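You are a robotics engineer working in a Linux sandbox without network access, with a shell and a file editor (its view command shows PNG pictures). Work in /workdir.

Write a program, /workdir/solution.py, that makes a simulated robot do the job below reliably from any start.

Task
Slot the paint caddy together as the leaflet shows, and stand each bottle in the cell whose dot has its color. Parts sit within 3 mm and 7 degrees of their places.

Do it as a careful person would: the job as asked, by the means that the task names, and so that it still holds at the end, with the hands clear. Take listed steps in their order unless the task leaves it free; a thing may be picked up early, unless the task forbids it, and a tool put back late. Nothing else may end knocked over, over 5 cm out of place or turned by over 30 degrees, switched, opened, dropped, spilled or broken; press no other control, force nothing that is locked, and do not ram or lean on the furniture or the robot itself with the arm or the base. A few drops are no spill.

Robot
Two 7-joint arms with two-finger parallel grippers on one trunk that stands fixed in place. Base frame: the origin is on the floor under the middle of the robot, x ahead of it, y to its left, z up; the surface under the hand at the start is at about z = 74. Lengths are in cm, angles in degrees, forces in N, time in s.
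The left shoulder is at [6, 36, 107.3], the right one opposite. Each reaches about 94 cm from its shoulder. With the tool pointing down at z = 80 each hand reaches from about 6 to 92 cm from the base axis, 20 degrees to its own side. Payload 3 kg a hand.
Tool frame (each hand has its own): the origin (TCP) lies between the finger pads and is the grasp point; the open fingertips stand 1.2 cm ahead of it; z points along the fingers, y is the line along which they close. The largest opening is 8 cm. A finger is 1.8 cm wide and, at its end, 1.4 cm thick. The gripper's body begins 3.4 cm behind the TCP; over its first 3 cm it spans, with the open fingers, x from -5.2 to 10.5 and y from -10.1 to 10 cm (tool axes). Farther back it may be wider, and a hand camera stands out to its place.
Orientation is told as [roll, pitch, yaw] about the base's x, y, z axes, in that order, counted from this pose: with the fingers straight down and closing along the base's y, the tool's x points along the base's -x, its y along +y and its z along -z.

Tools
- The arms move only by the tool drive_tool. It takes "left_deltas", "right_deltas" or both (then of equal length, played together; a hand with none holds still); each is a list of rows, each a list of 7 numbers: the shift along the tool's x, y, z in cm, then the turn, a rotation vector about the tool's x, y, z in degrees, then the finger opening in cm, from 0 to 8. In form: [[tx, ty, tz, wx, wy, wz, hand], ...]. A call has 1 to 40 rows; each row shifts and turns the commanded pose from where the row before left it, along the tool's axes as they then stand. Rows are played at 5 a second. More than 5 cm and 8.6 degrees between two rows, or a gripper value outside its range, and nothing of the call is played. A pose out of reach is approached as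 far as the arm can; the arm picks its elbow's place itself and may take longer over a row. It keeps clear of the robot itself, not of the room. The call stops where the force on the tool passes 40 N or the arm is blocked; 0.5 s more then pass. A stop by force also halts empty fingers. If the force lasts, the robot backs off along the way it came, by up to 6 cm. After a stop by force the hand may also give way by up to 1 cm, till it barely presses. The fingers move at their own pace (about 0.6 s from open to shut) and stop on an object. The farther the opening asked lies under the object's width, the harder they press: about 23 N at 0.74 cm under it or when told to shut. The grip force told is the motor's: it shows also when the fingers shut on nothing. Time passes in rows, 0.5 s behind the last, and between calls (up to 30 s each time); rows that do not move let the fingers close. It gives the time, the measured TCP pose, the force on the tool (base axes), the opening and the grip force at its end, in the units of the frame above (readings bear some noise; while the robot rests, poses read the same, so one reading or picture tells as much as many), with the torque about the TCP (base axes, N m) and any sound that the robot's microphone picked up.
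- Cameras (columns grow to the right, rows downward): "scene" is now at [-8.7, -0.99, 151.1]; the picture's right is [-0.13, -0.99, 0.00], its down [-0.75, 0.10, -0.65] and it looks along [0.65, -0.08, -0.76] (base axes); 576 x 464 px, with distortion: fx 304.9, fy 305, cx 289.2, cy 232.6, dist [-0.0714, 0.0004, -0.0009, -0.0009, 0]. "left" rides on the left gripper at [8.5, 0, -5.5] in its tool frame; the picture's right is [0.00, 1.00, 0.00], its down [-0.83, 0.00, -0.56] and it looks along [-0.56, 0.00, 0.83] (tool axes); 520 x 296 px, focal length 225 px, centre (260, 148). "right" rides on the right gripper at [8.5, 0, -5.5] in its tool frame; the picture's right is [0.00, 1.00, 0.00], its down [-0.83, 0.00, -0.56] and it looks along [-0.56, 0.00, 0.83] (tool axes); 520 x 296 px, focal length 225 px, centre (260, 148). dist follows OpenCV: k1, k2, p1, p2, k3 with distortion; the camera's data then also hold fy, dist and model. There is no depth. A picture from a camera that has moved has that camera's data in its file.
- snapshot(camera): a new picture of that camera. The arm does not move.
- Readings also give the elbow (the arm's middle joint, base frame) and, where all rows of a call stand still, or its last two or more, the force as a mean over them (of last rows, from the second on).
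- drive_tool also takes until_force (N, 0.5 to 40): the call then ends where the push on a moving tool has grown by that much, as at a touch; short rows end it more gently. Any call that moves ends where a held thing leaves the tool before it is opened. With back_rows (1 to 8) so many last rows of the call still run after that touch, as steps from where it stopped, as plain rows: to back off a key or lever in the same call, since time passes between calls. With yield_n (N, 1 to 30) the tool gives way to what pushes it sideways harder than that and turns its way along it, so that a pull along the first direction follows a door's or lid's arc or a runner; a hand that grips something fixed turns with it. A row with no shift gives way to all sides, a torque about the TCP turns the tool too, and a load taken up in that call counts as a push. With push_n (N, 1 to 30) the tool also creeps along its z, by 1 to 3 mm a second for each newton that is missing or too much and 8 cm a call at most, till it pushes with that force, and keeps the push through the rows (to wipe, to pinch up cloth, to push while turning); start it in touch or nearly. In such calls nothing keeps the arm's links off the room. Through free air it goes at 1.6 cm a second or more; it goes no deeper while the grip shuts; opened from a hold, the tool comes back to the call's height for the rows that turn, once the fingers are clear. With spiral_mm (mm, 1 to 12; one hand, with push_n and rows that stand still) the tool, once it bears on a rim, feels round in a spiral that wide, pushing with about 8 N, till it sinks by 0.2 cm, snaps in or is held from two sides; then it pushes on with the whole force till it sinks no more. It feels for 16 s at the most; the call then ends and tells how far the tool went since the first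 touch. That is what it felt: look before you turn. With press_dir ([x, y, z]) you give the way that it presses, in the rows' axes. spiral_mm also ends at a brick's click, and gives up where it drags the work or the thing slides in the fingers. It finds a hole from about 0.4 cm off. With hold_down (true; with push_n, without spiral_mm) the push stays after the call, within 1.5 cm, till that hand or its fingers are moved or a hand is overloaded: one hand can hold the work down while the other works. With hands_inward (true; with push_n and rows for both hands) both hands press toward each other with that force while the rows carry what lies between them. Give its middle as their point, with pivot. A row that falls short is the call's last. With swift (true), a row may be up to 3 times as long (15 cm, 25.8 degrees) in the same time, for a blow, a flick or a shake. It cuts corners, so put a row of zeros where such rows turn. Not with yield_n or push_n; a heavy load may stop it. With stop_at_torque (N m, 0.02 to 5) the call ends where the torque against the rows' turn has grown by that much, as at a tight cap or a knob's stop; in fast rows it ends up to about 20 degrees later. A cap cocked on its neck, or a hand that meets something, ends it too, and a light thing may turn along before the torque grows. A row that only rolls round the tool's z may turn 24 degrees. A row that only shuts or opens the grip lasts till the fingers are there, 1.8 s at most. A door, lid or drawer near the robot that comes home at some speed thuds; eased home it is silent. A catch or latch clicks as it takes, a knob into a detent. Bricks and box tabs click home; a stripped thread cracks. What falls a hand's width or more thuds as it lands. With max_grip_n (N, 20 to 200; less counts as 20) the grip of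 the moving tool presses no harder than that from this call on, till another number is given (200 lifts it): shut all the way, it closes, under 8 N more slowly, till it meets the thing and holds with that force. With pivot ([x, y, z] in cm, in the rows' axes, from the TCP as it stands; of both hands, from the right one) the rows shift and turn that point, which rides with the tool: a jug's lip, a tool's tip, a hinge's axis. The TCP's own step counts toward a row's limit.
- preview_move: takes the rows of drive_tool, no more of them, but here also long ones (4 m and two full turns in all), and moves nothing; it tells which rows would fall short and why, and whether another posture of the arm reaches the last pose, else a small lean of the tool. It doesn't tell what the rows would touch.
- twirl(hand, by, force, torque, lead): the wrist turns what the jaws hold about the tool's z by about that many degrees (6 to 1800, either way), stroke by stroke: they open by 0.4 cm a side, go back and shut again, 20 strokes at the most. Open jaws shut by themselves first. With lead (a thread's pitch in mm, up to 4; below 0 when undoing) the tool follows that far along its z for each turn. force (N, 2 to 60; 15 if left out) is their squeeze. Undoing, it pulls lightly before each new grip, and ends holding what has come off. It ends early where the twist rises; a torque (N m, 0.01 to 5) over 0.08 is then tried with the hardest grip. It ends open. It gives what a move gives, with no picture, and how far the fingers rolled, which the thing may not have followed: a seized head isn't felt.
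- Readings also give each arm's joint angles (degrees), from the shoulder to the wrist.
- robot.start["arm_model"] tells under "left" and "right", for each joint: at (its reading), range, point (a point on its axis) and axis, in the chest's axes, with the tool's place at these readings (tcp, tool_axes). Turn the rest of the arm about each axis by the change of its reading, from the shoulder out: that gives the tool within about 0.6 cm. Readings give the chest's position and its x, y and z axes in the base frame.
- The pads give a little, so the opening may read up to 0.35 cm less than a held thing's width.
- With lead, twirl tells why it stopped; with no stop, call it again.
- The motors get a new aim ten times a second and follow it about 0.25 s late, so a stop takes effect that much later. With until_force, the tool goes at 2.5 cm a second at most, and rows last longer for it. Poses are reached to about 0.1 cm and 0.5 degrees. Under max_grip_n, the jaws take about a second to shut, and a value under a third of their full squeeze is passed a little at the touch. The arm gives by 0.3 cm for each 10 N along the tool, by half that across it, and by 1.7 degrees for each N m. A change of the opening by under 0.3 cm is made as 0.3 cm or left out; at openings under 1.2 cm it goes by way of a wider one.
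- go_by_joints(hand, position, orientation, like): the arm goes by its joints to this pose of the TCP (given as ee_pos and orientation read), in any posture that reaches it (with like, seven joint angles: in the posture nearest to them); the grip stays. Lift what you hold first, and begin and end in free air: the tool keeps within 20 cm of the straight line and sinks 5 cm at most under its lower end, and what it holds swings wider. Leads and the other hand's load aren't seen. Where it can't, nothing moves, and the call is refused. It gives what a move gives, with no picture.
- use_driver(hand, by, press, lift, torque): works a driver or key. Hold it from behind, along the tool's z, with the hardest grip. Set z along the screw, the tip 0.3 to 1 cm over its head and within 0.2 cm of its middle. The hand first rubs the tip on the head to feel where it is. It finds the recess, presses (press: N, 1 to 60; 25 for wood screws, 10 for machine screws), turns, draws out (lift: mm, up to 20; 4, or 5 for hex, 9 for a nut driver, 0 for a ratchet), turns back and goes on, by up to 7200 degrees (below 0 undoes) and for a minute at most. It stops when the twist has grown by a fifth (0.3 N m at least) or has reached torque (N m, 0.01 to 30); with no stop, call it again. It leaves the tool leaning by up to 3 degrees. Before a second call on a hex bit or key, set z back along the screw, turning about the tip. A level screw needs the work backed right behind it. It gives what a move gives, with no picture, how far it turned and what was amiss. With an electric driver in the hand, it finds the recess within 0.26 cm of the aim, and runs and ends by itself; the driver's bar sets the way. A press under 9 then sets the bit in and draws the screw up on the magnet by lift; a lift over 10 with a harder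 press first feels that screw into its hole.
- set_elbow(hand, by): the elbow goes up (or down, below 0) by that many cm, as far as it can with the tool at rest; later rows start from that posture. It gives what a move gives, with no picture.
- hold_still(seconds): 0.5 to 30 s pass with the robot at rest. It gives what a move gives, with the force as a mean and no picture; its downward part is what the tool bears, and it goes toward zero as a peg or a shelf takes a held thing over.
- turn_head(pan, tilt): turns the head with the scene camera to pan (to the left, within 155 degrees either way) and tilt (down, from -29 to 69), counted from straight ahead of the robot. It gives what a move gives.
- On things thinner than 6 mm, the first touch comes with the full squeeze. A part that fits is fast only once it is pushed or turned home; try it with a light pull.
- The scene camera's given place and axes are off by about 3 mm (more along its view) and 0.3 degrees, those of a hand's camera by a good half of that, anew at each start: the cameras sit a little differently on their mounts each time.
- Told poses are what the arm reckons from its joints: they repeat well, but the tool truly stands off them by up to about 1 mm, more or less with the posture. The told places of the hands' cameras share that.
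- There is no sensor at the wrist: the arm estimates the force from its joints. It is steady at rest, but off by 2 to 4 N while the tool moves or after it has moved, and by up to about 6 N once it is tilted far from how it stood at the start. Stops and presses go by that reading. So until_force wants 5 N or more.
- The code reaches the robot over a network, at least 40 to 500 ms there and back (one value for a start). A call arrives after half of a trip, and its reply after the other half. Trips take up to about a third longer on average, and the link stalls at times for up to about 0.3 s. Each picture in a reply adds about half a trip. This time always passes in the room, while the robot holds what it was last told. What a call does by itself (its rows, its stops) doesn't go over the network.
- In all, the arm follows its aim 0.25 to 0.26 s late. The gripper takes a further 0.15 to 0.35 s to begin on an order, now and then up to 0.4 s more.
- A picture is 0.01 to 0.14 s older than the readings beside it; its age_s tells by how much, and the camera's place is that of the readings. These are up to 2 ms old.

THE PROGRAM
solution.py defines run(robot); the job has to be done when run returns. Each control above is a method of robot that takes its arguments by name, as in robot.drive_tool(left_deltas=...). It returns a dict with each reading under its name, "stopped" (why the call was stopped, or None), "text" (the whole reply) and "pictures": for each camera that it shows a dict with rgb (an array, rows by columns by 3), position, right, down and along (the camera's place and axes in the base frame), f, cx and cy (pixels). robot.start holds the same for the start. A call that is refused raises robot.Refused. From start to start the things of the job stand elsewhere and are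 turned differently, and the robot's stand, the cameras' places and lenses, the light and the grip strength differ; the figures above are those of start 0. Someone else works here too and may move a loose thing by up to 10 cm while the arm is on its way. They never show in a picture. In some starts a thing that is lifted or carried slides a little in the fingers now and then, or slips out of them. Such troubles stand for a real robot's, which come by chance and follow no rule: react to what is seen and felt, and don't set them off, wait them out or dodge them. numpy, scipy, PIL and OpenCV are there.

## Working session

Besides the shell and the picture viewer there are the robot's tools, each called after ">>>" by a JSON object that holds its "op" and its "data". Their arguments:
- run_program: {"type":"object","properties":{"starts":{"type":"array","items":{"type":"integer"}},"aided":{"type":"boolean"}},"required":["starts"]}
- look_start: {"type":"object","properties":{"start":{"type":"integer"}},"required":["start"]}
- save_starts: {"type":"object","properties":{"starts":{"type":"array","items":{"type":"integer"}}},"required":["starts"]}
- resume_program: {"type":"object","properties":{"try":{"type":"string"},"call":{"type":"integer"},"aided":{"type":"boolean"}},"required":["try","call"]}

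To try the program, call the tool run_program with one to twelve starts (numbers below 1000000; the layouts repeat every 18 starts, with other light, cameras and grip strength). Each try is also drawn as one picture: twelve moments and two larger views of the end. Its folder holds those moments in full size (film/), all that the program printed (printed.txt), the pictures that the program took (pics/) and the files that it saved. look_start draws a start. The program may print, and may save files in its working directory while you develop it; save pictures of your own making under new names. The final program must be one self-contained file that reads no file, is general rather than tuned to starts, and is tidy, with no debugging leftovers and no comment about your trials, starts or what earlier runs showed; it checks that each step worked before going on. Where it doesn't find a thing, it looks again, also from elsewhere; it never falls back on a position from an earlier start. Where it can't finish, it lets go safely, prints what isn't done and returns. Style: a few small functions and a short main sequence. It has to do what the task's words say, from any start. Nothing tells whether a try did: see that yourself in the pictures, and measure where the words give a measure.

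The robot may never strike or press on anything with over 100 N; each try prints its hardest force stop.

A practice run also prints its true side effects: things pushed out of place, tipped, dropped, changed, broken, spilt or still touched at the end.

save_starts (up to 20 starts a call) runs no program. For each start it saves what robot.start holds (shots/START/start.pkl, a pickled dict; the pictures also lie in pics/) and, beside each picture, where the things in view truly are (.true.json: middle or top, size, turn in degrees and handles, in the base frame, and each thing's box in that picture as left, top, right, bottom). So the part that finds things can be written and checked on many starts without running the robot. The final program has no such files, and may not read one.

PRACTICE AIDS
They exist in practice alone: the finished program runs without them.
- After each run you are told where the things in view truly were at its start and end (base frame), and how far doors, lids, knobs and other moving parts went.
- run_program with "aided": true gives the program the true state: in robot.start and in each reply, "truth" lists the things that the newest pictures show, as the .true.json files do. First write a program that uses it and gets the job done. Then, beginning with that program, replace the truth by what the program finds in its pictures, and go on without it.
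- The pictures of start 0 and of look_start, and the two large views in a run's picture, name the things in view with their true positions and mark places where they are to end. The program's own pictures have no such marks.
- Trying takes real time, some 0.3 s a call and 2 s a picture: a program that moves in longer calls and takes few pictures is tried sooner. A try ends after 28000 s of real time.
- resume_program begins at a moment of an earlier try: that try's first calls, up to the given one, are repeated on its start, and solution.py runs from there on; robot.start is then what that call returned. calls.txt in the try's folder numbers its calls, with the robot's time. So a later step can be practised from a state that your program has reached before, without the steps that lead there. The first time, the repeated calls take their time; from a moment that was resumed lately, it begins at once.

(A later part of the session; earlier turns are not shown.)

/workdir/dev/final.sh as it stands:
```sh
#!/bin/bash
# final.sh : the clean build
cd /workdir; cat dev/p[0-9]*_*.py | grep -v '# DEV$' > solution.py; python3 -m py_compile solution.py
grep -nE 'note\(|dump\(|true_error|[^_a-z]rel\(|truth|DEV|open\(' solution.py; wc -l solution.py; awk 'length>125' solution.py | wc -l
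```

```bash
cd /workdir && bash dev/final.sh; cat dev/p1_geometry.py dev/p2_shapes.py dev/p3_vision.py | grep -v '# DEV$'
```

```text
1741 solution.py
19
"""Slots the paint caddy together and stands each bottle in the cell whose dot has its colour.

Lengths are in cm and angles in degrees. A pose is a 4 x 4 matrix in the robot's base frame.
"""
import itertools
from collections import Counter, namedtuple
from contextlib import suppress

import cv2
import numpy as np
from scipy.ndimage import maximum_filter1d
from scipy.optimize import linear_sum_assignment
from scipy.spatial import cKDTree
from scipy.spatial.transform import Rotation

TABLE, MAT, FLOOR = 74.0, 74.9, 76.3    # heights of the table, the mat and the caddy's floor
PITCH, THICK, GROOVE, NOTCH = 4.4, 0.6, 0.8, 2.4
SLOTS = PITCH * np.arange(2.5, -3, -1)
CELLS = [(x * PITCH, y * PITCH) for x in (0.5, -0.5) for y in (2, 1, 0, -1, -2)]
X, Y, Z = np.eye(3)


class Trouble(Exception):
    """A step did not work."""


class NoWay(Trouble):
    """No hand can do a step as things stand."""


# ---------------------------------------------------------------- geometry

def pose(at=(0, 0, 0), turn=(0, 0, 0)):
    """The pose with this origin and rotation vector."""
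    T = np.eye(4)
    T[:3, :3], T[:3, 3] = cv2.Rodrigues(np.radians(np.array(turn, float)))[0], at
    return T


def spin(axis, angle):
    return pose(turn=axis * angle)


def flat(x, y, z, yaw=0.0):
    return pose((x, y, z), Z * yaw)


def shifts(offsets):
    moves = np.tile(np.eye(4), (len(offsets), 1, 1))
    moves[:, :3, 3] = offsets
    return moves


def shifted(T, by):
    return pose(by) @ T


def apply(T, points):
    return np.asarray(points, float) @ T[:3, :3].T + T[:3, 3]


def turn_of(T):
    return Rotation.from_matrix(T[:3, :3]).as_rotvec(degrees=True)


def yaw_of(T):
    return np.degrees(np.arctan2(T[1, 0], T[0, 0]))


def norm(v):
    return np.linalg.norm(v, axis=-1)


def unit(v):
    return v / (norm(v)[..., None] + 1e-9)


def grid(*axes):
    return np.stack(np.meshgrid(*axes, indexing='ij'), -1)


def block(*spans, step=0.4):
    """Points that fill the box with these spans along x, y and z."""
    return grid(*(np.linspace(a, b, int(np.ceil(abs(b - a) / step)) + 1) for a, b in spans)).reshape(-1, 3)


def rectangle(x, y, half_x, half_y):
    return np.array([(x + i * half_x, y + j * half_y, 0) for i, j in ((-1, -1), (1, -1), (1, 1), (-1, 1))])


def ring(radius, count, height=0.0):
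    a = (np.arange(count) + 0.5) * 2 * np.pi / count
    return np.column_stack([radius * np.cos(a), radius * np.sin(a), np.full(count, height)])


def along(corners, step, margin=0.08):
    """Points on the sides of a closed outline, and each side's direction."""
    points, ways = [], []
    for a, b in zip(corners, np.roll(corners, -1, 0)):
        length = norm(b - a)
        count = max(1, int((length - 2 * margin) / step))
        share = (margin + (length - 2 * margin) * (np.arange(count) + 0.5) / count) / length
        points.append(a + share[:, None] * (b - a))
        ways.append(np.tile((b - a) / length, (count, 1)))
    return np.vstack(points), np.vstack(ways)


inv = np.linalg.inv
DOWN = spin(Y, 180)


# ---------------------------------------------------------------- the things of the job
# A shape has a cloud of points, a gap(points) that is negative inside it, and an outline(eye):
# one row for each piece of edge, made by edges().

def edges(points, ways, outs, tones):
    """Rows of an edge's place, its direction, a way across it and how it brightens that way (0: unknown)."""
    table = np.empty((len(points), 10))
    table[:, :3], table[:, 3:6], table[:, 6:9], table[:, 9] = points, ways, outs, tones
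    return table


def moved(T, table):
    return edges(apply(T, table[:, :3]), table[:, 3:6] @ T[:3, :3].T, table[:, 6:9] @ T[:3, :3].T, table[:, 9])


class Thing:
    """A shape at a pose. A bottle's seat is the cell that has its colour."""

    def __init__(self, shape, where, fallen=False):
        self.shape, self.pose, self.fallen, self.seat = shape, where, fallen, None

    @property
    def cloud(self):
        return apply(self.pose, self.shape.cloud)

    @property
    def middle(self):
        return apply(self.pose, Z * self.shape.height / 2)

    @property
    def upright(self):
        return self.pose[2, 2] > 0.9

    def hides(self, points, eye, margin):
        """Whether the lines of sight from eye to the points pass through this thing."""
        T = inv(self.pose)
        points, eye = apply(T, points), apply(T, eye)
        rays = eye - points + 1e-9
        walls = (self.shape.bounds[:, None] + np.array([-margin, margin])[:, None, None] - points) / rays
        enter, leave = np.maximum(walls.min(0).max(1), 0), np.minimum(walls.max(0).min(1), 1)
        hit = enter < leave
        if hit.any():
            shares = np.linspace(enter[hit], leave[hit], 16, axis=1)[..., None]
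            hit[hit] = self.shape.gap(points[hit, None] + shares * rays[hit, None]).min(1) < margin
        return hit


class Plate:
    """A flat part: x runs along it, y across it and z up from the middle of its lower edge."""

    def __init__(self, name, *halves):
        loops = [np.array([(x, 0, z) for x, z in half + [(-x, z) for x, z in half[::-1]]], float) for half in halves]
        self.name, self.corners = name, loops[0]
        self.length, self.height = np.ptp(self.corners[:, 0]), self.corners[:, 2].max()
        self.bounds = np.array([self.corners.min(0) - Y * THICK / 2, self.corners.max(0) + Y * THICK / 2])
        self.points, self.ways = (np.vstack(column) for column in zip(*(along(loop, 0.3) for loop in loops)))
        self.outs = np.cross(Y, self.ways)
        self.top = np.ptp(self.corners[self.corners[:, 2] == self.height, 0])
        self.figure = self.points[::3] + Y * THICK / 2, self.ways[::3]
        ends = np.stack([self.corners, np.roll(self.corners, -1, 0)], 1) + Y * THICK / 2
        self.rims = ends[norm(ends[:, 1] - ends[:, 0]) > self.length / 3]
        mask = cv2.fillPoly(np.zeros((900, 1400), np.uint8), [self._pixels(loop) for loop in loops], 1)
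        self.distance = (cv2.distanceTransform(1 - mask, cv2.DIST_L2, 3) - cv2.distanceTransform(mask, cv2.DIST_L2, 3)) / 50
        cloud = np.vstack([block(*self.bounds.T, step=0.3), self.points + Y * THICK / 2, self.points - Y * THICK / 2])
        self.cloud = cloud[self.gap(cloud) < 0.03]

    @staticmethod
    def _pixels(points):
        return np.clip(points[..., ::2] * 50 + (700, 75), 0, (1399, 899)).round().astype(np.int32)

    def gap(self, points):
        column, row = np.moveaxis(self._pixels(points), -1, 0)
        return np.maximum(self.distance[row, column], np.abs(points[..., 1]) - THICK / 2)

    def outline(self, eye):
        """The cut rim is darker than whatever lies beside it, unless it faces up to the light."""
        rim, dark = np.sum(self.outs * unit(eye - self.points), 1) > 0.05, self.outs[:, 2] < 0.5
        tables = []
        for side in (Y, -Y):
            points = self.points + side * THICK / 2
            if side @ eye > THICK / 2:
                tables.append(edges(points, self.ways, -self.outs, rim & dark))
            else:
                tables.append(edges(points, self.ways, side, dark)[rim])
        ways = unit(np.roll(self.corners, -1, 0) - self.corners)
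        facing = np.sum(np.cross(Y, ways) * unit(eye - self.corners), 1) > 0.1
        folds = facing | np.roll(facing, 1)
        tables += [edges(self.corners + y * Y, Y, ways, 0)[folds] for y in (-0.16, -0.05, 0.05, 0.16)]
        return np.vstack(tables)


def notch(x, z, depth):
    """The corners of a notch with a bevelled mouth at height z, from left to right."""
    bevel = z + np.sign(depth) * 0.3
    return [(x - 0.5, z), (x - 0.35, bevel), (x - 0.35, z + depth),
            (x + 0.35, z + depth), (x + 0.35, bevel), (x + 0.5, z)]


COMB = [corner for x in SLOTS[2::-1] for corner in notch(x, 0, NOTCH)] + [(12.4, 0), (12.4, 4.6), (12.2, 4.8)]
DIVIDER = Plate('divider', [(5.9, 0), (5.9, 5.4), (5.72, 5.6)] + notch(PITCH, 5.6, -NOTCH)[::-1]
                + notch(0, 5.6, -NOTCH)[:2:-1])
SIDE = Plate('side', COMB)
HANDLE = Plate('handle', COMB + [(10.05, 4.8), (6.95, 13.8), (6.55, 14.35), (5.9, 14.6)],
               [(3.05, 13), (3.95, 12.63), (4.3, 11.75), (3.95, 10.87), (3.05, 10.5)])


class Base:
    """The caddy's base: its origin is the middle of its top, and its slots run along x."""
    name, height = 'base', 0.0
    bounds = np.array([(-6.6, -13, MAT - FLOOR), (6.6, 13, 0)])
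    cloud = block((-6.6, 6.6), (-13, 13), (0, 0), step=0.3)

    def __init__(self):
        shapes = [(rectangle(0, 0, 6.6, 13), 0.5, -1)] + [(rectangle(0, y, 5.95, 0.35), 0.3, 1) for y in SLOTS]
        shapes += [(ring(1.2, 16) + (x, y, 0), 1, 0) for x, y in CELLS]
        sides = [(*along(corners, step), tone) for corners, step, tone in shapes]
        self.table = np.vstack([edges(points, ways, np.cross(ways, Z), tone) for points, ways, tone in sides])

    def gap(self, points):
        return np.maximum(self.bounds[0] - points, points - self.bounds[1]).max(-1)

    def outline(self, eye):
        return self.table


class Rack:
    """Two rails on the mat, between which a plate stands until it is needed."""
    name = 'rack'

    def __init__(self, plate):
        self.plate, self.height, half = plate, 2.0 if plate is HANDLE else 1.45, min(0.3 * plate.length, 7.5) + 0.3
        self.bounds = np.array([(-half, -1.2, 0), (half, 1.2, self.height)])
        self.cloud = block((-half, half), (-1.2, 1.2), (self.height,) * 2, step=0.3)
        sides = [along(rectangle(0, y, half, 0.4) + Z * z, 0.3) for y in (-0.76, 0.76) for z in (0, self.height)]
        self.table = np.vstack([edges(points, ways, np.cross(ways, Z), 0) for points, ways in sides])

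    def gap(self, points):
        box = np.maximum(self.bounds[0] - points, points - self.bounds[1]).max(-1)
        return np.maximum(box, 0.55 - np.abs(points[..., 1]))

    def outline(self, eye):
        return self.table


class Bottle:
    """A paint bottle: z runs up its axis from its foot to its white cap."""
    name, height = 'bottle', 10.0
    bounds = np.array([(-1.7, -1.7, 0), (1.7, 1.7, 10)])

    def __init__(self):
        self.cloud = np.vstack([ring(self.radius(z), 28, z) for z in np.linspace(0, 10, 31)]
                               + [ring(r, 12, z) for r in (0.1, 0.5, 0.9) for z in (0, 10)])
        half = [(1.7, 0), (1.7, 7.2), (1.25, 8.1), (1.25, 10)]
        self.figure = along(np.array([(x, 0, z) for x, z in half + [(-x, z) for x, z in half[::-1]]]), 0.5)
        self.rims = np.array([[(1.7, 0, a), (1.7, 0, b)] for a, b in ((0, 7.2), (1.7, 4.35))])

    @staticmethod
    def radius(z):
        return np.interp(z, (7.2, 8.1), (1.7, 1.25))

    def gap(self, points):
        return np.maximum(norm(points[..., :2]) - self.radius(points[..., 2]), np.abs(points[..., 2] - 5) - 5)

    def outline(self, eye):
        circles = [ring(1.7, 32, 0.35), ring(1.7, 16, 1.7), ring(1.7, 16, 4.35),
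                   ring(1.25, 32, 8.15), ring(1.25, 40, 10), ring(0.95, 28, 10.05)]
        tables = [edges(points, np.cross(Z, points), points * (1, 1, 0), 0) for points in circles]
        heights = np.r_[0.5:7.1:0.3, 8.3:9.9:0.3]
        radii = self.radius(heights)
        for sign in (1, -1):
            a = np.arctan2(eye[1], eye[0]) + sign * np.arccos(radii / max(norm(eye[:2]), 1.7))
            outs = np.column_stack([np.cos(a), np.sin(a), 0 * a])
            tables.append(edges(outs * radii[:, None] + heights[:, None] * Z, Z, outs, 0))
        return np.vstack(tables)


class Leaflet:
    """The board that leans back behind the mat, with the room under it: its origin is the middle of its foot."""
    name, height, lean = 'leaflet', 0.0, spin(Y, 28)
    bounds = np.array([(0, -21, 0), (14, 21, 26.2)])
    cloud = apply(lean, block((0, 0), (-21, 21), (0, 29.7)))

    def gap(self, points):
        return np.maximum(-points @ self.lean[:3, 0], np.abs(points[..., 1]) - 21)

    def outline(self, eye):
        points, ways = along(np.array([(0, -21, 0), (0, 21, 0), (0, 21, 29.7), (0, -21, 29.7)]), 0.6)
        return moved(self.lean, edges(points, ways, np.cross(X, ways), 0))


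BASE, BOTTLE, LEAFLET = Base(), Bottle(), Leaflet()


# ---------------------------------------------------------------- pictures

CAMERA = pose((8.5, 0, -5.5), Y * -34.22) @ spin(Z, 90)
FINGER = [grid((-1.1, 1.1), (-0.1, 1.6), (-0.8, 1.4)).reshape(-1, 3),
          np.vstack([grid((-1.2, 1.2), (0.6, 1.7), [-0.5]), grid((-1.4, 1.4), (0.7, 3.0), [-3.6])]).reshape(-1, 3)]


class View:
    """A hand camera's picture, with the camera's pose and the pixels that the fingers hide.

    mount corrects the camera's seat on the hand, and gain makes up for a lens that blurs."""

    def __init__(self, picture, mount, gain, opening):
        self.rgb, self.gain = cv2.GaussianBlur(picture['rgb'].astype(np.float32), (0, 0), 0.6), gain
        self.f, self.centre = picture['f'], np.array([picture['cx'], picture['cy']]) - 0.5
        told = np.eye(4)
        axes = np.column_stack([picture[k] for k in ('right', 'down', 'along')])
        told[:3, :3], told[:3, 3] = Rotation.from_matrix(axes).as_matrix(), picture['position']
        self.told, self.pose, self.tool = told, told @ mount, told @ inv(CAMERA)
        shade = np.log(cv2.GaussianBlur(self.rgb, (0, 0), 0.6) + 25)
        self.slopes = [cv2.Sobel(shade, -1, 1 - k, k, scale=gain / 8) for k in (0, 1)]
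        self.free = np.zeros(self.rgb.shape[:2], np.uint8)
        self.free[3:-3, 3:-3] = 1
        for sign, part in itertools.product((1, -1), FINGER):
            corners = apply(self.tool, (part + Y * opening / 2) * (1, sign, 1))
            cv2.fillConvexPoly(self.free, cv2.convexHull(self.project(corners).round().astype(np.int32)), 0)

    @property
    def eye(self):
        return self.pose[:3, 3]

    @property
    def sharpness(self):
        return np.percentile(norm(np.dstack(self.slopes)), 99.5) / self.gain

    def project(self, points):
        p = (points - self.eye) @ self.pose[:3, :3]
        return np.clip(self.centre + self.f * p[..., :2] / np.maximum(p[..., 2:], 0.01), -5000, 5000)

    def read(self, pixels, image):
        at = pixels.reshape(-1, pixels.shape[-2], 2).astype(np.float32)
        values = cv2.remap(image, at, None, cv2.INTER_LINEAR, borderMode=cv2.BORDER_REPLICATE)
        return values.reshape(pixels.shape[:-1] + image.shape[2:])

    def colours(self, points):
        return self.read(self.project(points), self.rgb)

    def rise(self, pixels, ways):
        """How fast each colour brightens at the pixels along the ways."""
        return sum(self.read(pixels, slope) * ways[..., k, None] for k, slope in enumerate(self.slopes))

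    def sees(self, points, things=(), margin=0.1):
        seen = self.read(self.project(points), self.free) > 0
        for thing in things:
            seen[seen] = ~thing.hides(points[seen], self.eye, margin)
        return seen


def outline_of(view, things, others):
    """The edges of the things that the view should show, given what else is in the way."""
    table = np.vstack([moved(t.pose, t.shape.outline(apply(inv(t.pose), view.eye))) for t in things])
    table = table[view.sees(table[:, :3], others)]
    return table[view.sees(table[:, :3], things, -0.04)] if len(table) else table


def normals(view, table):
    """The way across each edge in the picture."""
    at, ahead, out = (view.project(table[:, :3] + 0.02 * way) for way in (0, table[:, 3:6], table[:, 6:9]))
    normal = unit(ahead - at)[:, ::-1] * (1, -1)
    return normal * np.where(np.sum(normal * (out - at), 1) < 0, -1, 1)[:, None]


def find_edges(view, table, span):
    """Seeks each edge within span pixels. Gives the pixels found, the normals there and how clear each edge is."""
    at, normal, tones = view.project(table[:, :3]), normals(view, table), table[:, 9:]
    steps = np.arange(-span - 1.25, span + 1.3, 0.25)
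    line = view.read(at[:, None] + steps[:, None] * normal[:, None], view.rgb)
    change = line[:, 8:] - line[:, :-8]
    rise = np.where(tones != 0, tones * change.sum(-1) / 3 ** 0.5, norm(change))
    steps = steps[4:-4]
    peaks = (rise[:, 1:-1] >= rise[:, :-2]) & (rise[:, 1:-1] > rise[:, 2:])
    best = np.argmax(peaks * np.maximum(rise[:, 1:-1], 0) / (1 + (steps[1:-1] / span) ** 2), 1)
    rows = np.arange(len(at))
    a, b, c = (rise[rows, best + k] for k in range(3))
    offset = steps[best + 1] + 0.125 * np.clip((a - c) / np.minimum(a - 2 * b + c, -1e-6), -1, 1)
    contrast = view.gain * np.maximum(b, 0) / (norm(line[rows, best + 5]) + 25)
    return at + offset[:, None] * normal, normal, peaks[rows, best] * np.clip(contrast / 0.15 - 0.2, 0, 1)


def fit(things, views, spread, others=(), spans=(4, 2.5, 1.5, 1.5), mount=False):
    """Moves the things as one until their outline lies on the edges in the views.

    spread says how far the first may be off along and about its own axes. With mount, the camera's seat
    on the hand is corrected too. Gives the first thing's new pose and the share of the outline found."""
    spread = np.r_[spread, 0.3, [0.2] * 3 * mount, [0.25] * 3 * mount] + 1e-6
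    start, seats = things[0].pose, [view.pose for view in views]
    state, share = np.zeros(len(spread)), 0.0

    def place(s):
        for view, seat in zip(views, seats):
            view.pose = seat @ pose(s[7:10], s[10:13]) if mount else seat
        return start @ pose(s[:3], s[3:6])

    def misses(s):
        T = place(s)
        return np.concatenate([np.sum((view.project(apply(T, points)) - pixels) * normal, 1) + s[6] * tone
                               for view, points, tone, pixels, normal, _ in found])

    for span in spans:
        T, found = place(state), []
        for view in views:
            table = outline_of(view, [Thing(t.shape, T @ inv(start) @ t.pose) for t in things], others)
            if len(table) > 8:
                found.append((view, apply(inv(T), table[:, :3]), table[:, 9], *find_edges(view, table, span)))
        if not found:
            return start, 0.0
        clear, miss = np.concatenate([f[-1] for f in found]), misses(state)
        slope = np.column_stack([(misses(state + 1e-3 * d) - miss) / 1e-3 for d in np.eye(len(state))])
        step = np.zeros(len(state))
        for scale in span * np.array([0.8, 0.5, 0.35, 0.3]):
            weight = 2 * clear / (1 + ((miss + slope @ step) / scale) ** 2) ** 2
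            step = -np.linalg.solve(slope.T * weight @ slope + np.diag(spread ** -2.0),
                                    slope.T * weight @ miss + state / spread ** 2)
        state += step
        share = np.sum(clear * (np.abs(miss + slope @ step) < 0.8)) / (len(clear) + 10)
    return place(state), share


def scan(thing, views, moves, others=(), costs=0):
    """The best of these small moves of a thing in its own frame, as a score and the moved thing."""
    poses, total, count = thing.pose @ moves, np.zeros(len(moves)), 30
    for view in views:
        table = outline_of(view, [thing], others)
        table = table[::len(table) // 160 + 1]
        if len(table):
            points = apply(inv(thing.pose), table[:, :3]) @ poses[:, :3, :3].transpose(0, 2, 1) + poses[:, None, :3, 3]
            normal, at = normals(view, table), view.project(points)
            across, aside = view.rise(at, normal), view.rise(at, normal[:, ::-1] * (1, -1))
            rise = np.where(table[:, 9] != 0, table[:, 9] * across.sum(-1) / 3 ** 0.5, norm(across))
            total += np.clip((rise - norm(aside)) / 0.12, -0.3, 1).sum(1)
            count += len(table)
    scores = total / count - costs
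    return scores.max(), Thing(thing.shape, poses[scores.argmax()])
```

```bash
cd /workdir && cat dev/p4_find.py dev/p5_hand.py | grep -v '# DEV$'
```

```text
# ---------------------------------------------------------------- finding things on the table

CELL = 0.2
PLAN = grid(np.arange(15, 110, CELL), np.arange(-80, 65, CELL), [0])[:, :, 0]


def line_map(views, z, known):
    """A map of the edges at height z that no known thing covers: complex numbers with twice the edge's direction."""
    total, count, points = 0, 0, np.vstack([thing.cloud for thing in known] + [np.empty((0, 3))])
    for view in views:
        covered = np.zeros_like(view.free)
        columns, rows = np.clip(view.project(points[points[:, 2] > z]).round(), 0, np.subtract(covered.shape[::-1], 1)).astype(int).T
        covered[rows, columns] = 1
        at, free = view.project(PLAN + Z * z), np.uint8(view.free > cv2.dilate(covered, np.ones((5, 5))))
        shade = np.log(view.read(at, view.rgb) + 25)
        seen = view.read(at, free) * np.minimum(35 / norm(PLAN + Z * z - view.eye), 1) ** 2
        slope = cv2.Sobel(shade, -1, 0, 1) + 1j * cv2.Sobel(shade, -1, 1, 0)
        doubled = -np.sum(slope ** 2, -1)
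        total, count = total + seen * doubled / (np.abs(doubled) + 0.3), count + seen
    return total / (count + 1)


def matches(lines, points, ways, weights, z, count, yaws):
    """The poses at height z at which a flat figure of edges matches a line map best, the best first."""
    size = int(norm(points[:, :2]).max() / CELL) + 4
    parts = [cv2.GaussianBlur(part, (0, 0), 0.7) - cv2.GaussianBlur(part, (0, 0), 3)
             for part in np.float32([lines.real, lines.imag])]
    best, turn = np.full(lines.shape, -9, np.float32), np.zeros(lines.shape)
    for yaw in yaws:
        kernel = np.zeros((2 * size + 1,) * 2, complex)
        cells = (apply(spin(Z, yaw), points)[:, :2] / CELL).round().astype(int) + size
        np.add.at(kernel, tuple(cells.T), weights * ((ways[:, 0] + 1j * ways[:, 1]) * np.exp(1j * np.radians(yaw))) ** 2)
        match = sum(cv2.filter2D(part, -1, k.astype(np.float32)) for part, k in zip(parts, (kernel.real, kernel.imag)))
        turn[match > best], best = yaw, np.maximum(match, best)
    peaks = np.argwhere(best == cv2.dilate(best, np.ones((9, 9))))
    peaks = peaks[np.argsort(-best[tuple(peaks.T)])[:count]]
    return [flat(*PLAN[i, j, :2], z, turn[i, j]) for i, j in peaks]


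LYING = pose((-5, 0, 1.7), Y * 90)


def guesses(shape, views, known, level, lying):
    """Rough poses at which a thing may stand or lie on a level, by the figure that it shows from above."""
    levels = (TABLE, MAT) if level == MAT else (level,)
    if shape is BASE:
        return matches(line_map(views, level, known), BASE.table[:, :3], BASE.table[:, 3:6], 1, FLOOR, 5, range(-90, 90, 3))
    if shape is BOTTLE and lying:
        sides = along(rectangle(-1, 0, 4, 1.85), 0.1), along(rectangle(4, 0, 1, 1.3), 0.1)
        found = matches(line_map(views, np.mean(levels) + 1.7, known), *map(np.vstack, zip(*sides)), 1, 0, 40, range(0, 360, 5))
        return [shifted(T, Z * z) @ spin(Z, yaw) @ LYING for T in found for z in levels for yaw in (0, 180)]
    if shape is BOTTLE:
        rings = np.vstack([ring(1.25, 60), ring(0.95, 40)])
        return [T for z in levels for T in matches(line_map(views, z + 10, known), rings, unit(np.cross(Z, rings)), 1, z, 25, [0])]
    rim = grid(np.arange(-shape.top / 2 - 2, shape.top / 2 + 2.01, 0.1), (-THICK / 2, THICK / 2), [0]).reshape(-1, 3)
    weights = np.where(np.abs(rim[:, 0]) < shape.top / 2, 1, -1)
    return matches(line_map(views, level + shape.height, known), rim, np.tile(X, (len(rim), 1)), weights, level, 60, range(-90, 90, 2))


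def tint(colour, white):
    """A colour's hue and lightness next to a white that lies in the same light."""
    ratio = np.minimum(colour / (white + 1), 1.2)
    return np.r_[(ratio - ratio.mean()) / (ratio.max() + 0.15), 0.7 * ratio.mean()]


def dot_tints(base, views):
    spots = [apply(base, ring(0.6, 8) + (x, y, 0)) for x, y in CELLS]
    colours = np.array([np.median(np.vstack([view.colours(p)[view.sees(p)] for view in views]), 0) for p in spots])
    return np.array([tint(colour, colours[colours.min(1).argmax()]) for colour in colours])


def paint(bottle, views, others):
    """The tint of a bottle's body, or None if no view shows it with a white cap."""
    tints = []
    for view in views:
        eye = apply(inv(bottle.pose), view.eye)
        turns = [bottle.pose @ spin(Z, np.degrees(np.arctan2(eye[1], eye[0])) + a) for a in (-30, -10, 10, 30)]
        body, cap = (np.vstack([apply(T, block((r, r), (0, 0), span)) for T in turns])
                     for r, span in ((1.7, (5, 6.8)), (1.25, (8.4, 9.4))))
        body, cap = (view.colours(p)[view.sees(p, others)] for p in (body, cap))
        if norm(eye[:2]) > 6 and min(len(body), len(cap)) > 8:
            white = np.median(cap, 0)
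            tints.append(np.r_[tint(np.median(body, 0), white), white.min() / white.max()])
    return np.median(tints, 0) if tints else None


def seek(thing, views, others, reach, step=0.3, rises=(0,)):
    """The thing moved, by up to reach along its length, to where the views show it best, with the score."""
    steps = grid(np.arange(-reach, reach + 0.01, step), step * np.arange(-3, 4), rises).reshape(-1, 3)
    return scan(thing, views, shifts(steps if thing.upright else steps @ LYING[:3, :3]), others)


def presence(thing, views, others):
    """How well the views show a thing just where it is thought to be."""
    return scan(thing, views, shifts(block((-0.1, 0.1), (-0.1, 0.1), (-0.1, 0.1), step=0.1)), others)[0]


def refine(thing, views, others):
    """How surely the views show a thing near this pose, and the thing where they show it."""
    thing = seek(seek(thing, views, others, 0.9)[1], views, others, 0.5, 0.1)[1]
    spread = [0.4, 0.4, 0.1, 0, 0, 2] if thing.upright else [0.15, 0.4, 0.4, 4, 0, 0]
    T, share = fit([thing], views, spread, others, spans=(3, 2, 1.5))
    return min(presence(Thing(thing.shape, T), views, others), share), Thing(thing.shape, T)


def overlap(thing, others):
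    """Whether a good part of a thing lies in any of the others. It may lie flat on the base."""
    gaps = (other.shape.gap(apply(inv(other.pose), thing.cloud[::7])) + 0.4 * (other.shape is BASE)
            for other in others if norm(other.middle - thing.middle) < 26)
    return any(np.mean(gap < 0.05) > 0.12 for gap in gaps)


def candidates(shape, count, views, known, level, lying):
    """Guesses, each with how sure it is, where so many things of this shape stand or lie on a level."""
    others, rises = ((), [0]) if level == MAT else (known, [0, 0.5, 1])
    reach = 3 if shape is not BOTTLE else 1.8 if lying else 0.9
    rough = [seek(Thing(shape, T), views, others, reach, rises=rises) for T in guesses(shape, views, known, level, lying)]
    tried = []
    for _, thing in sorted(rough, key=lambda result: -result[0]):
        if len(tried) < count and all(norm(thing.middle - other.middle) > 0.7 for other in tried) and not overlap(thing, known):
            tried.append(thing)
    found = [settle(thing, views, known) for thing in tried if lying or level > MAT]
    if level > MAT:
        return found
    return [refine(thing, views, known) for thing in tried] + [(sure - 0.08, thing) for sure, thing in found]


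# ---------------------------------------------------------------- finding things that have fallen

def frames(at, ways, ups):
    """Poses at these places whose z runs along the ways and whose y is as near to the ups as it can be."""
    at, z, ups = np.broadcast_arrays(at, unit(ways), ups)
    x = unit(np.cross(ups, z))
    poses = shifts(at)
    poses[:, :3, :3] = np.stack([x, np.cross(z, x), z], -1)
    return poses


class Sketch:
    """The straight edges in a view, but for those of known things and those in an earlier view from the same place."""

    def __init__(self, view, known, earlier=None):
        explained = np.zeros_like(view.free)
        for pixel in view.project(outline_of(view, known, ())[:, :3]):
            cv2.circle(explained, pixel.round().astype(int), 2, 1, -1)
        shade = np.clip(90 * np.log(view.rgb.mean(-1) / 25 + 1), 0, 255).astype(np.uint8)
        ends = cv2.createLineSegmentDetector(quant=1.0).detect(shade)[0].reshape(-1, 2, 2)
        pixels, normal = np.linspace(ends[:, 0], ends[:, 1], 9, axis=1), unit(ends[:, 1:] - ends[:, :1])[..., ::-1] * (1, -1)
        fresh = view.read(pixels, np.uint8(view.free > explained)) > 0
        if earlier:
            now = view.rise(pixels, normal)
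            changes = [norm(earlier.rise(pixels + step * normal, normal) - now) for step in (-1, -0.5, 0, 0.5, 1)]
            fresh &= np.min(changes, 0) > 0.4 * norm(now)
        ends = ends[fresh.mean(1) > 0.4]
        lengths, self.image = norm(ends[:, 1] - ends[:, 0]), np.zeros((*shade.shape, 2), np.float32)
        for a, b in ends[np.argsort(lengths)]:
            doubled = complex(*unit(b - a)) ** 2
            cv2.line(self.image, a.round().astype(int), b.round().astype(int), (doubled.real, doubled.imag), 2)
        self.view, self.image = view, cv2.GaussianBlur(self.image, (0, 0), 1) * view.free[..., None]
        pixels = (ends[lengths > 12] - view.centre) / view.f
        self.rays = np.dstack([pixels, np.ones(pixels.shape[:2])]) @ view.pose[:3, :3].T
        self.planes = unit(np.cross(self.rays[:, 0], self.rays[:, 1]))

    def agreement(self, points, ways):
        """For each row of points on edges, the share that lies on the sketch and runs the same way."""
        at = self.view.project(points)
        (u, v), drawn = np.moveaxis(unit(self.view.project(points + 0.1 * ways) - at), -1, 0), self.view.read(at, self.image)
        return np.mean(np.maximum(drawn[..., 0] * (u * u - v * v) + drawn[..., 1] * 2 * u * v, 0) ** 2, -1)


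def crossings(a, b):
    """The ends in space of each edge of sketch a, for each edge of sketch b that can be the same one."""
    i, j = np.nonzero(np.abs(a.planes @ b.planes.T - 0.2) < 0.79)
    ends = [p.view.eye + p.rays[m] * ((q.planes[n] @ (q.view.eye - p.view.eye))[:, None]
                                      / np.einsum('ikc,ic->ik', p.rays[m], q.planes[n]))[..., None]
            for p, m, q, n in ((a, i, b, j), (b, j, a, i))]
    lengths, heights = norm(ends[0][:, 1] - ends[0][:, 0]), ends[0][..., 2]
    return ends[0][(np.abs(lengths - 14) < 12) & (norm(ends[0] - ends[1]).sum(1) < lengths)
                   & (heights.min(1) > TABLE - 0.2) & (heights.max(1) < FLOOR + HANDLE.height + 1)]


def lines_in(sketches, where, count=200):
    """The edges in space that the sketches show best, among those whose middles pass the test where."""
    ends = np.vstack([crossings(a, b) for a, b in itertools.permutations(sketches, 2)])
    ends = ends[where(ends.mean(1))][:30000]
    points, ways = np.linspace(ends[:, 0], ends[:, 1], 10, axis=1), ends[:, 1:] - ends[:, :1]
    support = (sum(sketch.agreement(points, unit(ways)) for sketch in sketches) - 1) * norm(ways[:, 0]) ** 0.5
    ends, lines = ends[np.argsort(-support)], []
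    while len(ends) and len(lines) < count:
        lines.append(ends[0])
        ends = ends[norm(ends - ends[0]).max(1) > 0.8]
    return lines


def poses_on(line, shape):
    """The poses in which one of a shape's long edges lies on a line and shares an end with it."""
    rolls = np.array([spin(Z, roll) for roll in range(0, 360, 12 if shape is BOTTLE else 4)])
    rims = shape.rims[norm(shape.rims[:, 1] - shape.rims[:, 0]) > norm(line[1] - line[0]) - 1]
    rims = np.vstack([rims, rims[:, ::-1]])
    lines = np.array([line, line[::-1]])
    starts, corners = frames(lines[:, 0], lines[:, 1] - lines[:, 0], Z + 0.01 * X), frames(rims[:, 0], rims[:, 1] - rims[:, 0], Y)
    poses = (starts[:, None, None] @ rolls[:, None] @ inv(corners)).reshape(-1, 4, 4)
    lowest = np.min(poses[:, 2, :3] @ shape.figure[0].T, 1) + poses[:, 2, 3]
    return poses[(lowest > TABLE - 0.3) & (poses[:, 2, 1] > -0.4)]


def settle(thing, views, others):
    """How surely the views show a thing near this pose, however it is turned, and the thing where they show it."""
    T, share = fit([thing], views, [0.4, 0.4, 0.4, 4, 4, 4 * (thing.shape is not BOTTLE)], others, spans=(4, 3, 2, 1.5, 1.5))
    if thing.shape is BOTTLE:
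        T = frames(T[None, :3, 3], T[:3, 2], np.cross(Z + 0.01 * X, T[:3, 2]))[0]
    return min(presence(Thing(thing.shape, T), views, others), share), Thing(thing.shape, T, fallen=True)


def strays(shape, sketches, lines, known, count=16):
    """Guesses, each with how sure it is, where a thing of this shape lies or leans."""
    rough = []
    for poses in filter(len, (poses_on(line, shape) for line in lines)):
        scores = 0
        for sketch in sketches:
            turned = frames(poses[:, :3, 3], poses[:, :3, 2], sketch.view.eye - poses[:, :3, 3]) if shape is BOTTLE else poses
            points, ways = (column @ turned[:, :3, :3].transpose(0, 2, 1) for column in shape.figure)
            scores += sketch.agreement(points + turned[:, None, :3, 3], ways)
        rough += [(scores[k], Thing(shape, poses[k])) for k in np.argsort(-scores)[:2]]
    tried = []
    for _, thing in sorted(rough, key=lambda result: -result[0]):
        if len(tried) < count and all(np.abs(thing.pose - other.pose)[:3, 2:].max() > 0.6 for other in tried) and not overlap(thing, known):
            tried.append(thing)
    return [settle(thing, [sketch.view for sketch in sketches], known) for thing in tried]


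# ---------------------------------------------------------------- the hands

def shell(*spans, step):
    """Points on the faces of a box."""
    points = block(*spans, step=step)
    return points[np.any(np.isclose(points[..., None], np.array(spans)), (1, 2))]


BODY = np.vstack([shell(*box, step=0.7) for box in (
    ((-1.8, 1.8), (-10, 10), (-6, -3.4)), ((-3, 3), (-10, 10), (-10, -6)), ((-5.2, -2.8), (-1.6, 1.6), (-8.3, -4.2)),
    ((3, 8), (-1.5, 1.5), (-10, -6.4)), ((7.6, 11), (-2.2, 2.2), (-8.3, -4.8)), ((-6, 6), (-6, 6), (-14, -11)))])
JAW = np.vstack([shell(*box, step=0.4) for box in (
    ((-0.9, 0.9), (0, 1.4), (-0.6, 1.2)), ((-1, 1), (0.5, 2.1), (-2, -0.6)), ((-1.2, 1.2), (0.5, 2.8), (-3.4, -2)))])


WRIST = np.vstack([ring(6 * np.sin(a), int(28 * np.sin(a)), -6 * np.cos(a)) for a in np.linspace(0.15, 1.5, 7)])


def hand_cloud(opening):
    return np.vstack([BODY] + [(JAW + Y * opening / 2) * (1, sign, 1) for sign in (1, -1)])


def tool(x, y, z, yaw=0.0, pitch=0.0):
    return flat(x, y, z, yaw) @ spin(Y, pitch) @ DOWN


class Relief:
    """A map of how high some things reach, widened and raised by each of three margins."""

    def __init__(self, things, ground=MAT):
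        heights = np.full(PLAN.shape[:2], ground, np.float32)
        for cloud in (thing.cloud for thing in things):
            np.maximum.at(heights, self.cells(cloud), cloud[:, 2])
        discs = {m: cv2.getStructuringElement(cv2.MORPH_ELLIPSE, (2 * round(m / CELL) + 1,) * 2) for m in (0.2, 0.6, 1.6)}
        self.maps = {margin: cv2.dilate(heights, disc) + margin for margin, disc in discs.items()}

    @staticmethod
    def cells(points):
        return tuple(np.clip((points[:, :2] - PLAN[0, 0, :2]) / CELL + 0.5, 0, np.subtract(PLAN.shape[:2], 1)).astype(int).T)

    def depths(self, points, margin):
        """How far each point has to rise to keep that margin."""
        return self.maps[margin][self.cells(points)] - points[:, 2]

    def lift(self, points, margin):
        return self.depths(points, margin).max()

    def crowding(self, points):
        """A cost for coming near the things; infinite for touching them."""
        if self.lift(points, 0.2) > 0:
            return np.inf
        return 2 * np.clip(self.lift(points, 0.6), 0, 1) + 0.5 * np.clip(self.lift(points, 1.6), 0, 1)


class Hand:
    """One arm with its gripper and camera. home is the middle of the work."""

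    def __init__(self, robot, side, home):
        self.robot, self.side, self.sign, self.home = robot, side, 1 if side == 'left' else -1, home
        self.reply, self.opening, self.mount, self.gain = robot.start, 8.0, np.eye(4), 1.0
        self.pose, self.failed, self.stuck = self.measured, [], False
        self.load, self.taken, self.change, self.origin = None, None, None, None
        joint = self.reply['arm_model'][side]['point'][0]
        self.shoulder = self.reply['chest position'] + joint @ np.array(self.reply['chest axes'])

    @property
    def measured(self):
        T = np.eye(4)
        T[:3, :3] = Rotation.from_euler('xyz', self.reply[self.side + '_orientation'], degrees=True).as_matrix()
        return shifted(T @ DOWN, self.reply[self.side + '_ee_pos'])

    @property
    def width(self):
        return self.reply[self.side + '_width']

    @property
    def joints(self):
        return self.reply[self.side + '_joint angles']

    @property
    def held(self):
        return Thing(self.load.shape, self.pose @ self.load.pose)

    def berth(self, sign):
        """Where the hand on that side waits while the other one works."""
        return tool(41, self.home[1] + 45 * sign, 108)

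    def angles(self, T):
        """A tool pose's tilt as a rotation vector, its yaw, and the yaw in the middle of the wrist's range."""
        tilt = unit(np.cross(T[:3, 2], Z)) * np.degrees(np.arccos(np.clip(-T[2, 2], -1, 1)))
        way = T[:3, 3] - self.shoulder
        middle = np.degrees(np.arctan2(way[1], way[0])) - 45 * self.sign
        return tilt, middle + (yaw_of(pose(turn=-tilt) @ T @ DOWN) - middle + 180) % 360 - 180, middle

    def stretch(self, T, rise=8):
        """How far the wrist is from the shoulder at a tool pose, or on rising from it."""
        arms = T[:3, 3] - 21 * T[:3, 2] + np.outer((0, rise), Z) - self.shoulder
        return np.hypot(arms @ T[:3, 2], norm(np.cross(arms, T[:3, 2])) - 8.8).max()

    def bend(self, T):
        """About how far the fingers point below the line of the forearm at a tool pose."""
        out = unit((T[:3, 3] - self.shoulder) * (1, 1, 0))
        lean = np.arctan2(T[:3, 2] @ out, -T[2, 2])
        arm = T[:3, 3] - 21 * T[:3, 2] - 8.8 * (np.cos(lean) * out + np.sin(lean) * Z) - self.shoulder
        corner = np.arccos(min((arm @ arm + 39.3 ** 2 - 32.7 ** 2) / (2 * 39.3 * norm(arm)), 1))
        return 78 - np.degrees(lean + corner - np.arcsin(arm[2] / norm(arm)))

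    def cloud(self, T, points):
        """Points told in the tool's frame, and the underside of the wrist and forearm, at a tool pose."""
        arm = T[:3, 3] - 21 * T[:3, 2] - self.shoulder
        arm -= 8.8 * unit(arm - arm @ T[:3, 2] * T[:3, 2])
        elbow = arm / 2 + Z * np.sqrt(max(36 ** 2 - arm @ arm / 4, 0))
        return np.vstack([apply(T, points)] + [self.shoulder + at + WRIST for at in np.linspace(arm, elbow, 8)[:4]])

    def effort(self, T):
        """A cost for reaching a tool pose: higher where that has gone wrong before, infinite out of reach."""
        stretch, bend, (_, yaw, middle) = self.stretch(T), self.bend(T), self.angles(T)
        doubts = sum(np.abs(T - failed)[:3, :3].max() < 0.15 and norm((T - failed)[:3, 3]) < 2 for failed in self.failed)
        apart = norm((T[:3, 3] - 21 * T[:3, 2] - self.berth(-self.sign)[:3, 3])[:2])
        if not 30 < stretch < 71.5 or abs(yaw - middle) > 148 or bend < -23 or apart < 17 or doubts > 2:
            return np.inf
        return (max(stretch - 66, 0) ** 2 / 8 + stretch / 50 + max(25 - bend, 0) / 8 + ((yaw - middle) / 150) ** 2
                + max(22 - apart, 0) / 2 + 8 * T[2, 1] ** 2 + 3 * doubts)

    def within_reach(self, T):
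        """A tool pose, leant outward as far as it takes to reach it."""
        axis = unit(np.cross(T[:3, 3] - self.shoulder, Z)) @ T[:3, :3]
        poses = [T @ spin(axis, lean) for lean in range(0, 31, 3)]
        return next((T for T in poses if self.stretch(T, 0) < 70.5), poses[-1])

    def order(self, control, **arguments):
        try:
            self.reply = control(**arguments)
        except self.robot.Refused as refusal:
            self.pose = self.measured
            raise Trouble(f'the {self.side} arm refused a move') from refusal

    def drive(self, rows, **options):
        """Plays rows and tells why they were cut short, if they were."""
        for k in range(0, len(rows), 40):
            part = [[float(v) for v in (*row, self.opening)] for row in rows[k:k + 40]]
            self.order(self.robot.drive_tool, **{self.side + '_deltas': part}, **options)
            if self.reply['stopped']:
                self.pose = self.measured
                break
        if self.load and self.width < 0.15:
            name, self.load = self.load.shape.name, None
            raise Trouble(f'the {name} slipped out of the fingers')
        return self.reply['stopped']

    def move(self, *goals, step=4.0, until_force=None):
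        """Goes straight from goal to goal. With until_force, tells whether a touch ended the move."""
        rows = []
        for goal in goals:
            shift, turn = goal[:3, 3] - self.pose[:3, 3], turn_of(inv(self.pose) @ goal)
            count = int(np.ceil(max(norm(shift) / step, norm(turn) / max(2 * step, 3), 1e-3)))
            rows += [np.r_[shift @ (self.pose @ pose(turn=turn * k / count))[:3, :3], turn] / count for k in range(count)]
            self.pose = goal
        if until_force and self.drive(rows, until_force=until_force):
            return True
        if not until_force and self.drive(rows + [np.zeros(6)] * 2):
            self.drive([np.zeros(6)] * 3)    # the fingers shut if they have lost their load
            raise Trouble(f'the {self.side} hand was stopped on its way')
        if norm(self.measured[:3, 3] - self.pose[:3, 3]) > 1.5:
            self.pose, self.stuck = self.measured, True
            raise Trouble(f'the {self.side} hand did not get where it should')
        return False

    def route(self, goal):
        """Tool poses on the straight way to a goal, and how far they turn. An upright bottle stays upright."""
        a, b = (np.r_[T[:3, 3], np.hstack(self.angles(T)[:2])] for T in (self.pose, goal))
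        turn = norm((b - a)[3:])
        steps = np.linspace(a, b, int(max(norm((b - a)[:2]) / 3, turn / 7)) + 2)
        if self.load and self.load.shape is BOTTLE and min((T @ self.load.pose)[2, 2] for T in (self.pose, goal)) > 0.98:
            return [flat(*s[:3], s[6] - a[6]) @ pose(turn=turn_of(self.pose)) for s in steps], turn
        return [pose(s[:3], s[3:6]) @ spin(Z, s[6]) @ DOWN for s in steps], turn

    def travel(self, goal, relief):
        """Goes up, across and down to a goal, clear of what the relief holds; a load goes low and slowly."""
        path, turn = self.route(goal)
        points = np.vstack([hand_cloud(max(self.opening, self.width))] + ([self.load.cloud] if self.load else []))
        needs = [T[2, 3] + relief.lift(self.cloud(T, points), 1.6) for T in path]
        needs = maximum_filter1d(needs, 3) + 0.8 if self.load else np.full(len(path), max(needs))
        arch = np.minimum(np.maximum.accumulate(needs), np.maximum.accumulate(needs[::-1])[::-1])
        heights = np.maximum(arch, [T[2, 3] for T in path])
        path = [self.within_reach(shifted(T, Z * (z - T[2, 3]))) for T, z in zip(path, heights)]
        for leg in np.array_split(path + [goal], int(turn / 50) + 1):
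            self.raise_elbow()
            self.move(*leg, step=1.2 if self.load else 4)

    def raise_elbow(self):
        """Brings the elbow back up once it has swung aside, toward the wall or the other arm."""
        axis = unit(self.pose[:3, 3] - 21 * self.pose[:3, 2] - self.shoulder)
        aside, elbow = unit(np.cross(axis, Z)), self.reply[self.side + '_elbow'] - self.shoulder
        if abs(elbow @ aside) > 0.25 * elbow @ np.cross(aside, axis):
            self.order(self.robot.set_elbow, hand=self.side, by=30)

    def unwind(self, relief):
        """Brings an empty arm that is stuck, or whose joints have wound up, back to an easy posture."""
        if (self.stuck or abs(self.joints[2]) > 55 or abs(self.joints[4]) > 100) and not self.load:
            goal = tool(59, 30 * self.sign, 110)
            with suppress(Trouble):
                self.travel(goal, relief)
            self.order(self.robot.go_by_joints, hand=self.side, position=goal[:3, 3].tolist(),
                       orientation=[0, 0, 0], like=[5, 0, 0, 120, 0, 60, 5])
            self.pose, self.stuck = self.measured, False

    def grip(self, opening):
        self.opening = opening
        self.drive([np.zeros(6)])

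    def look(self):
        view = View(self.robot.snapshot(camera=self.side)['pictures'][self.side], self.mount, self.gain, self.width)
        self.pose = view.tool
        return view
```

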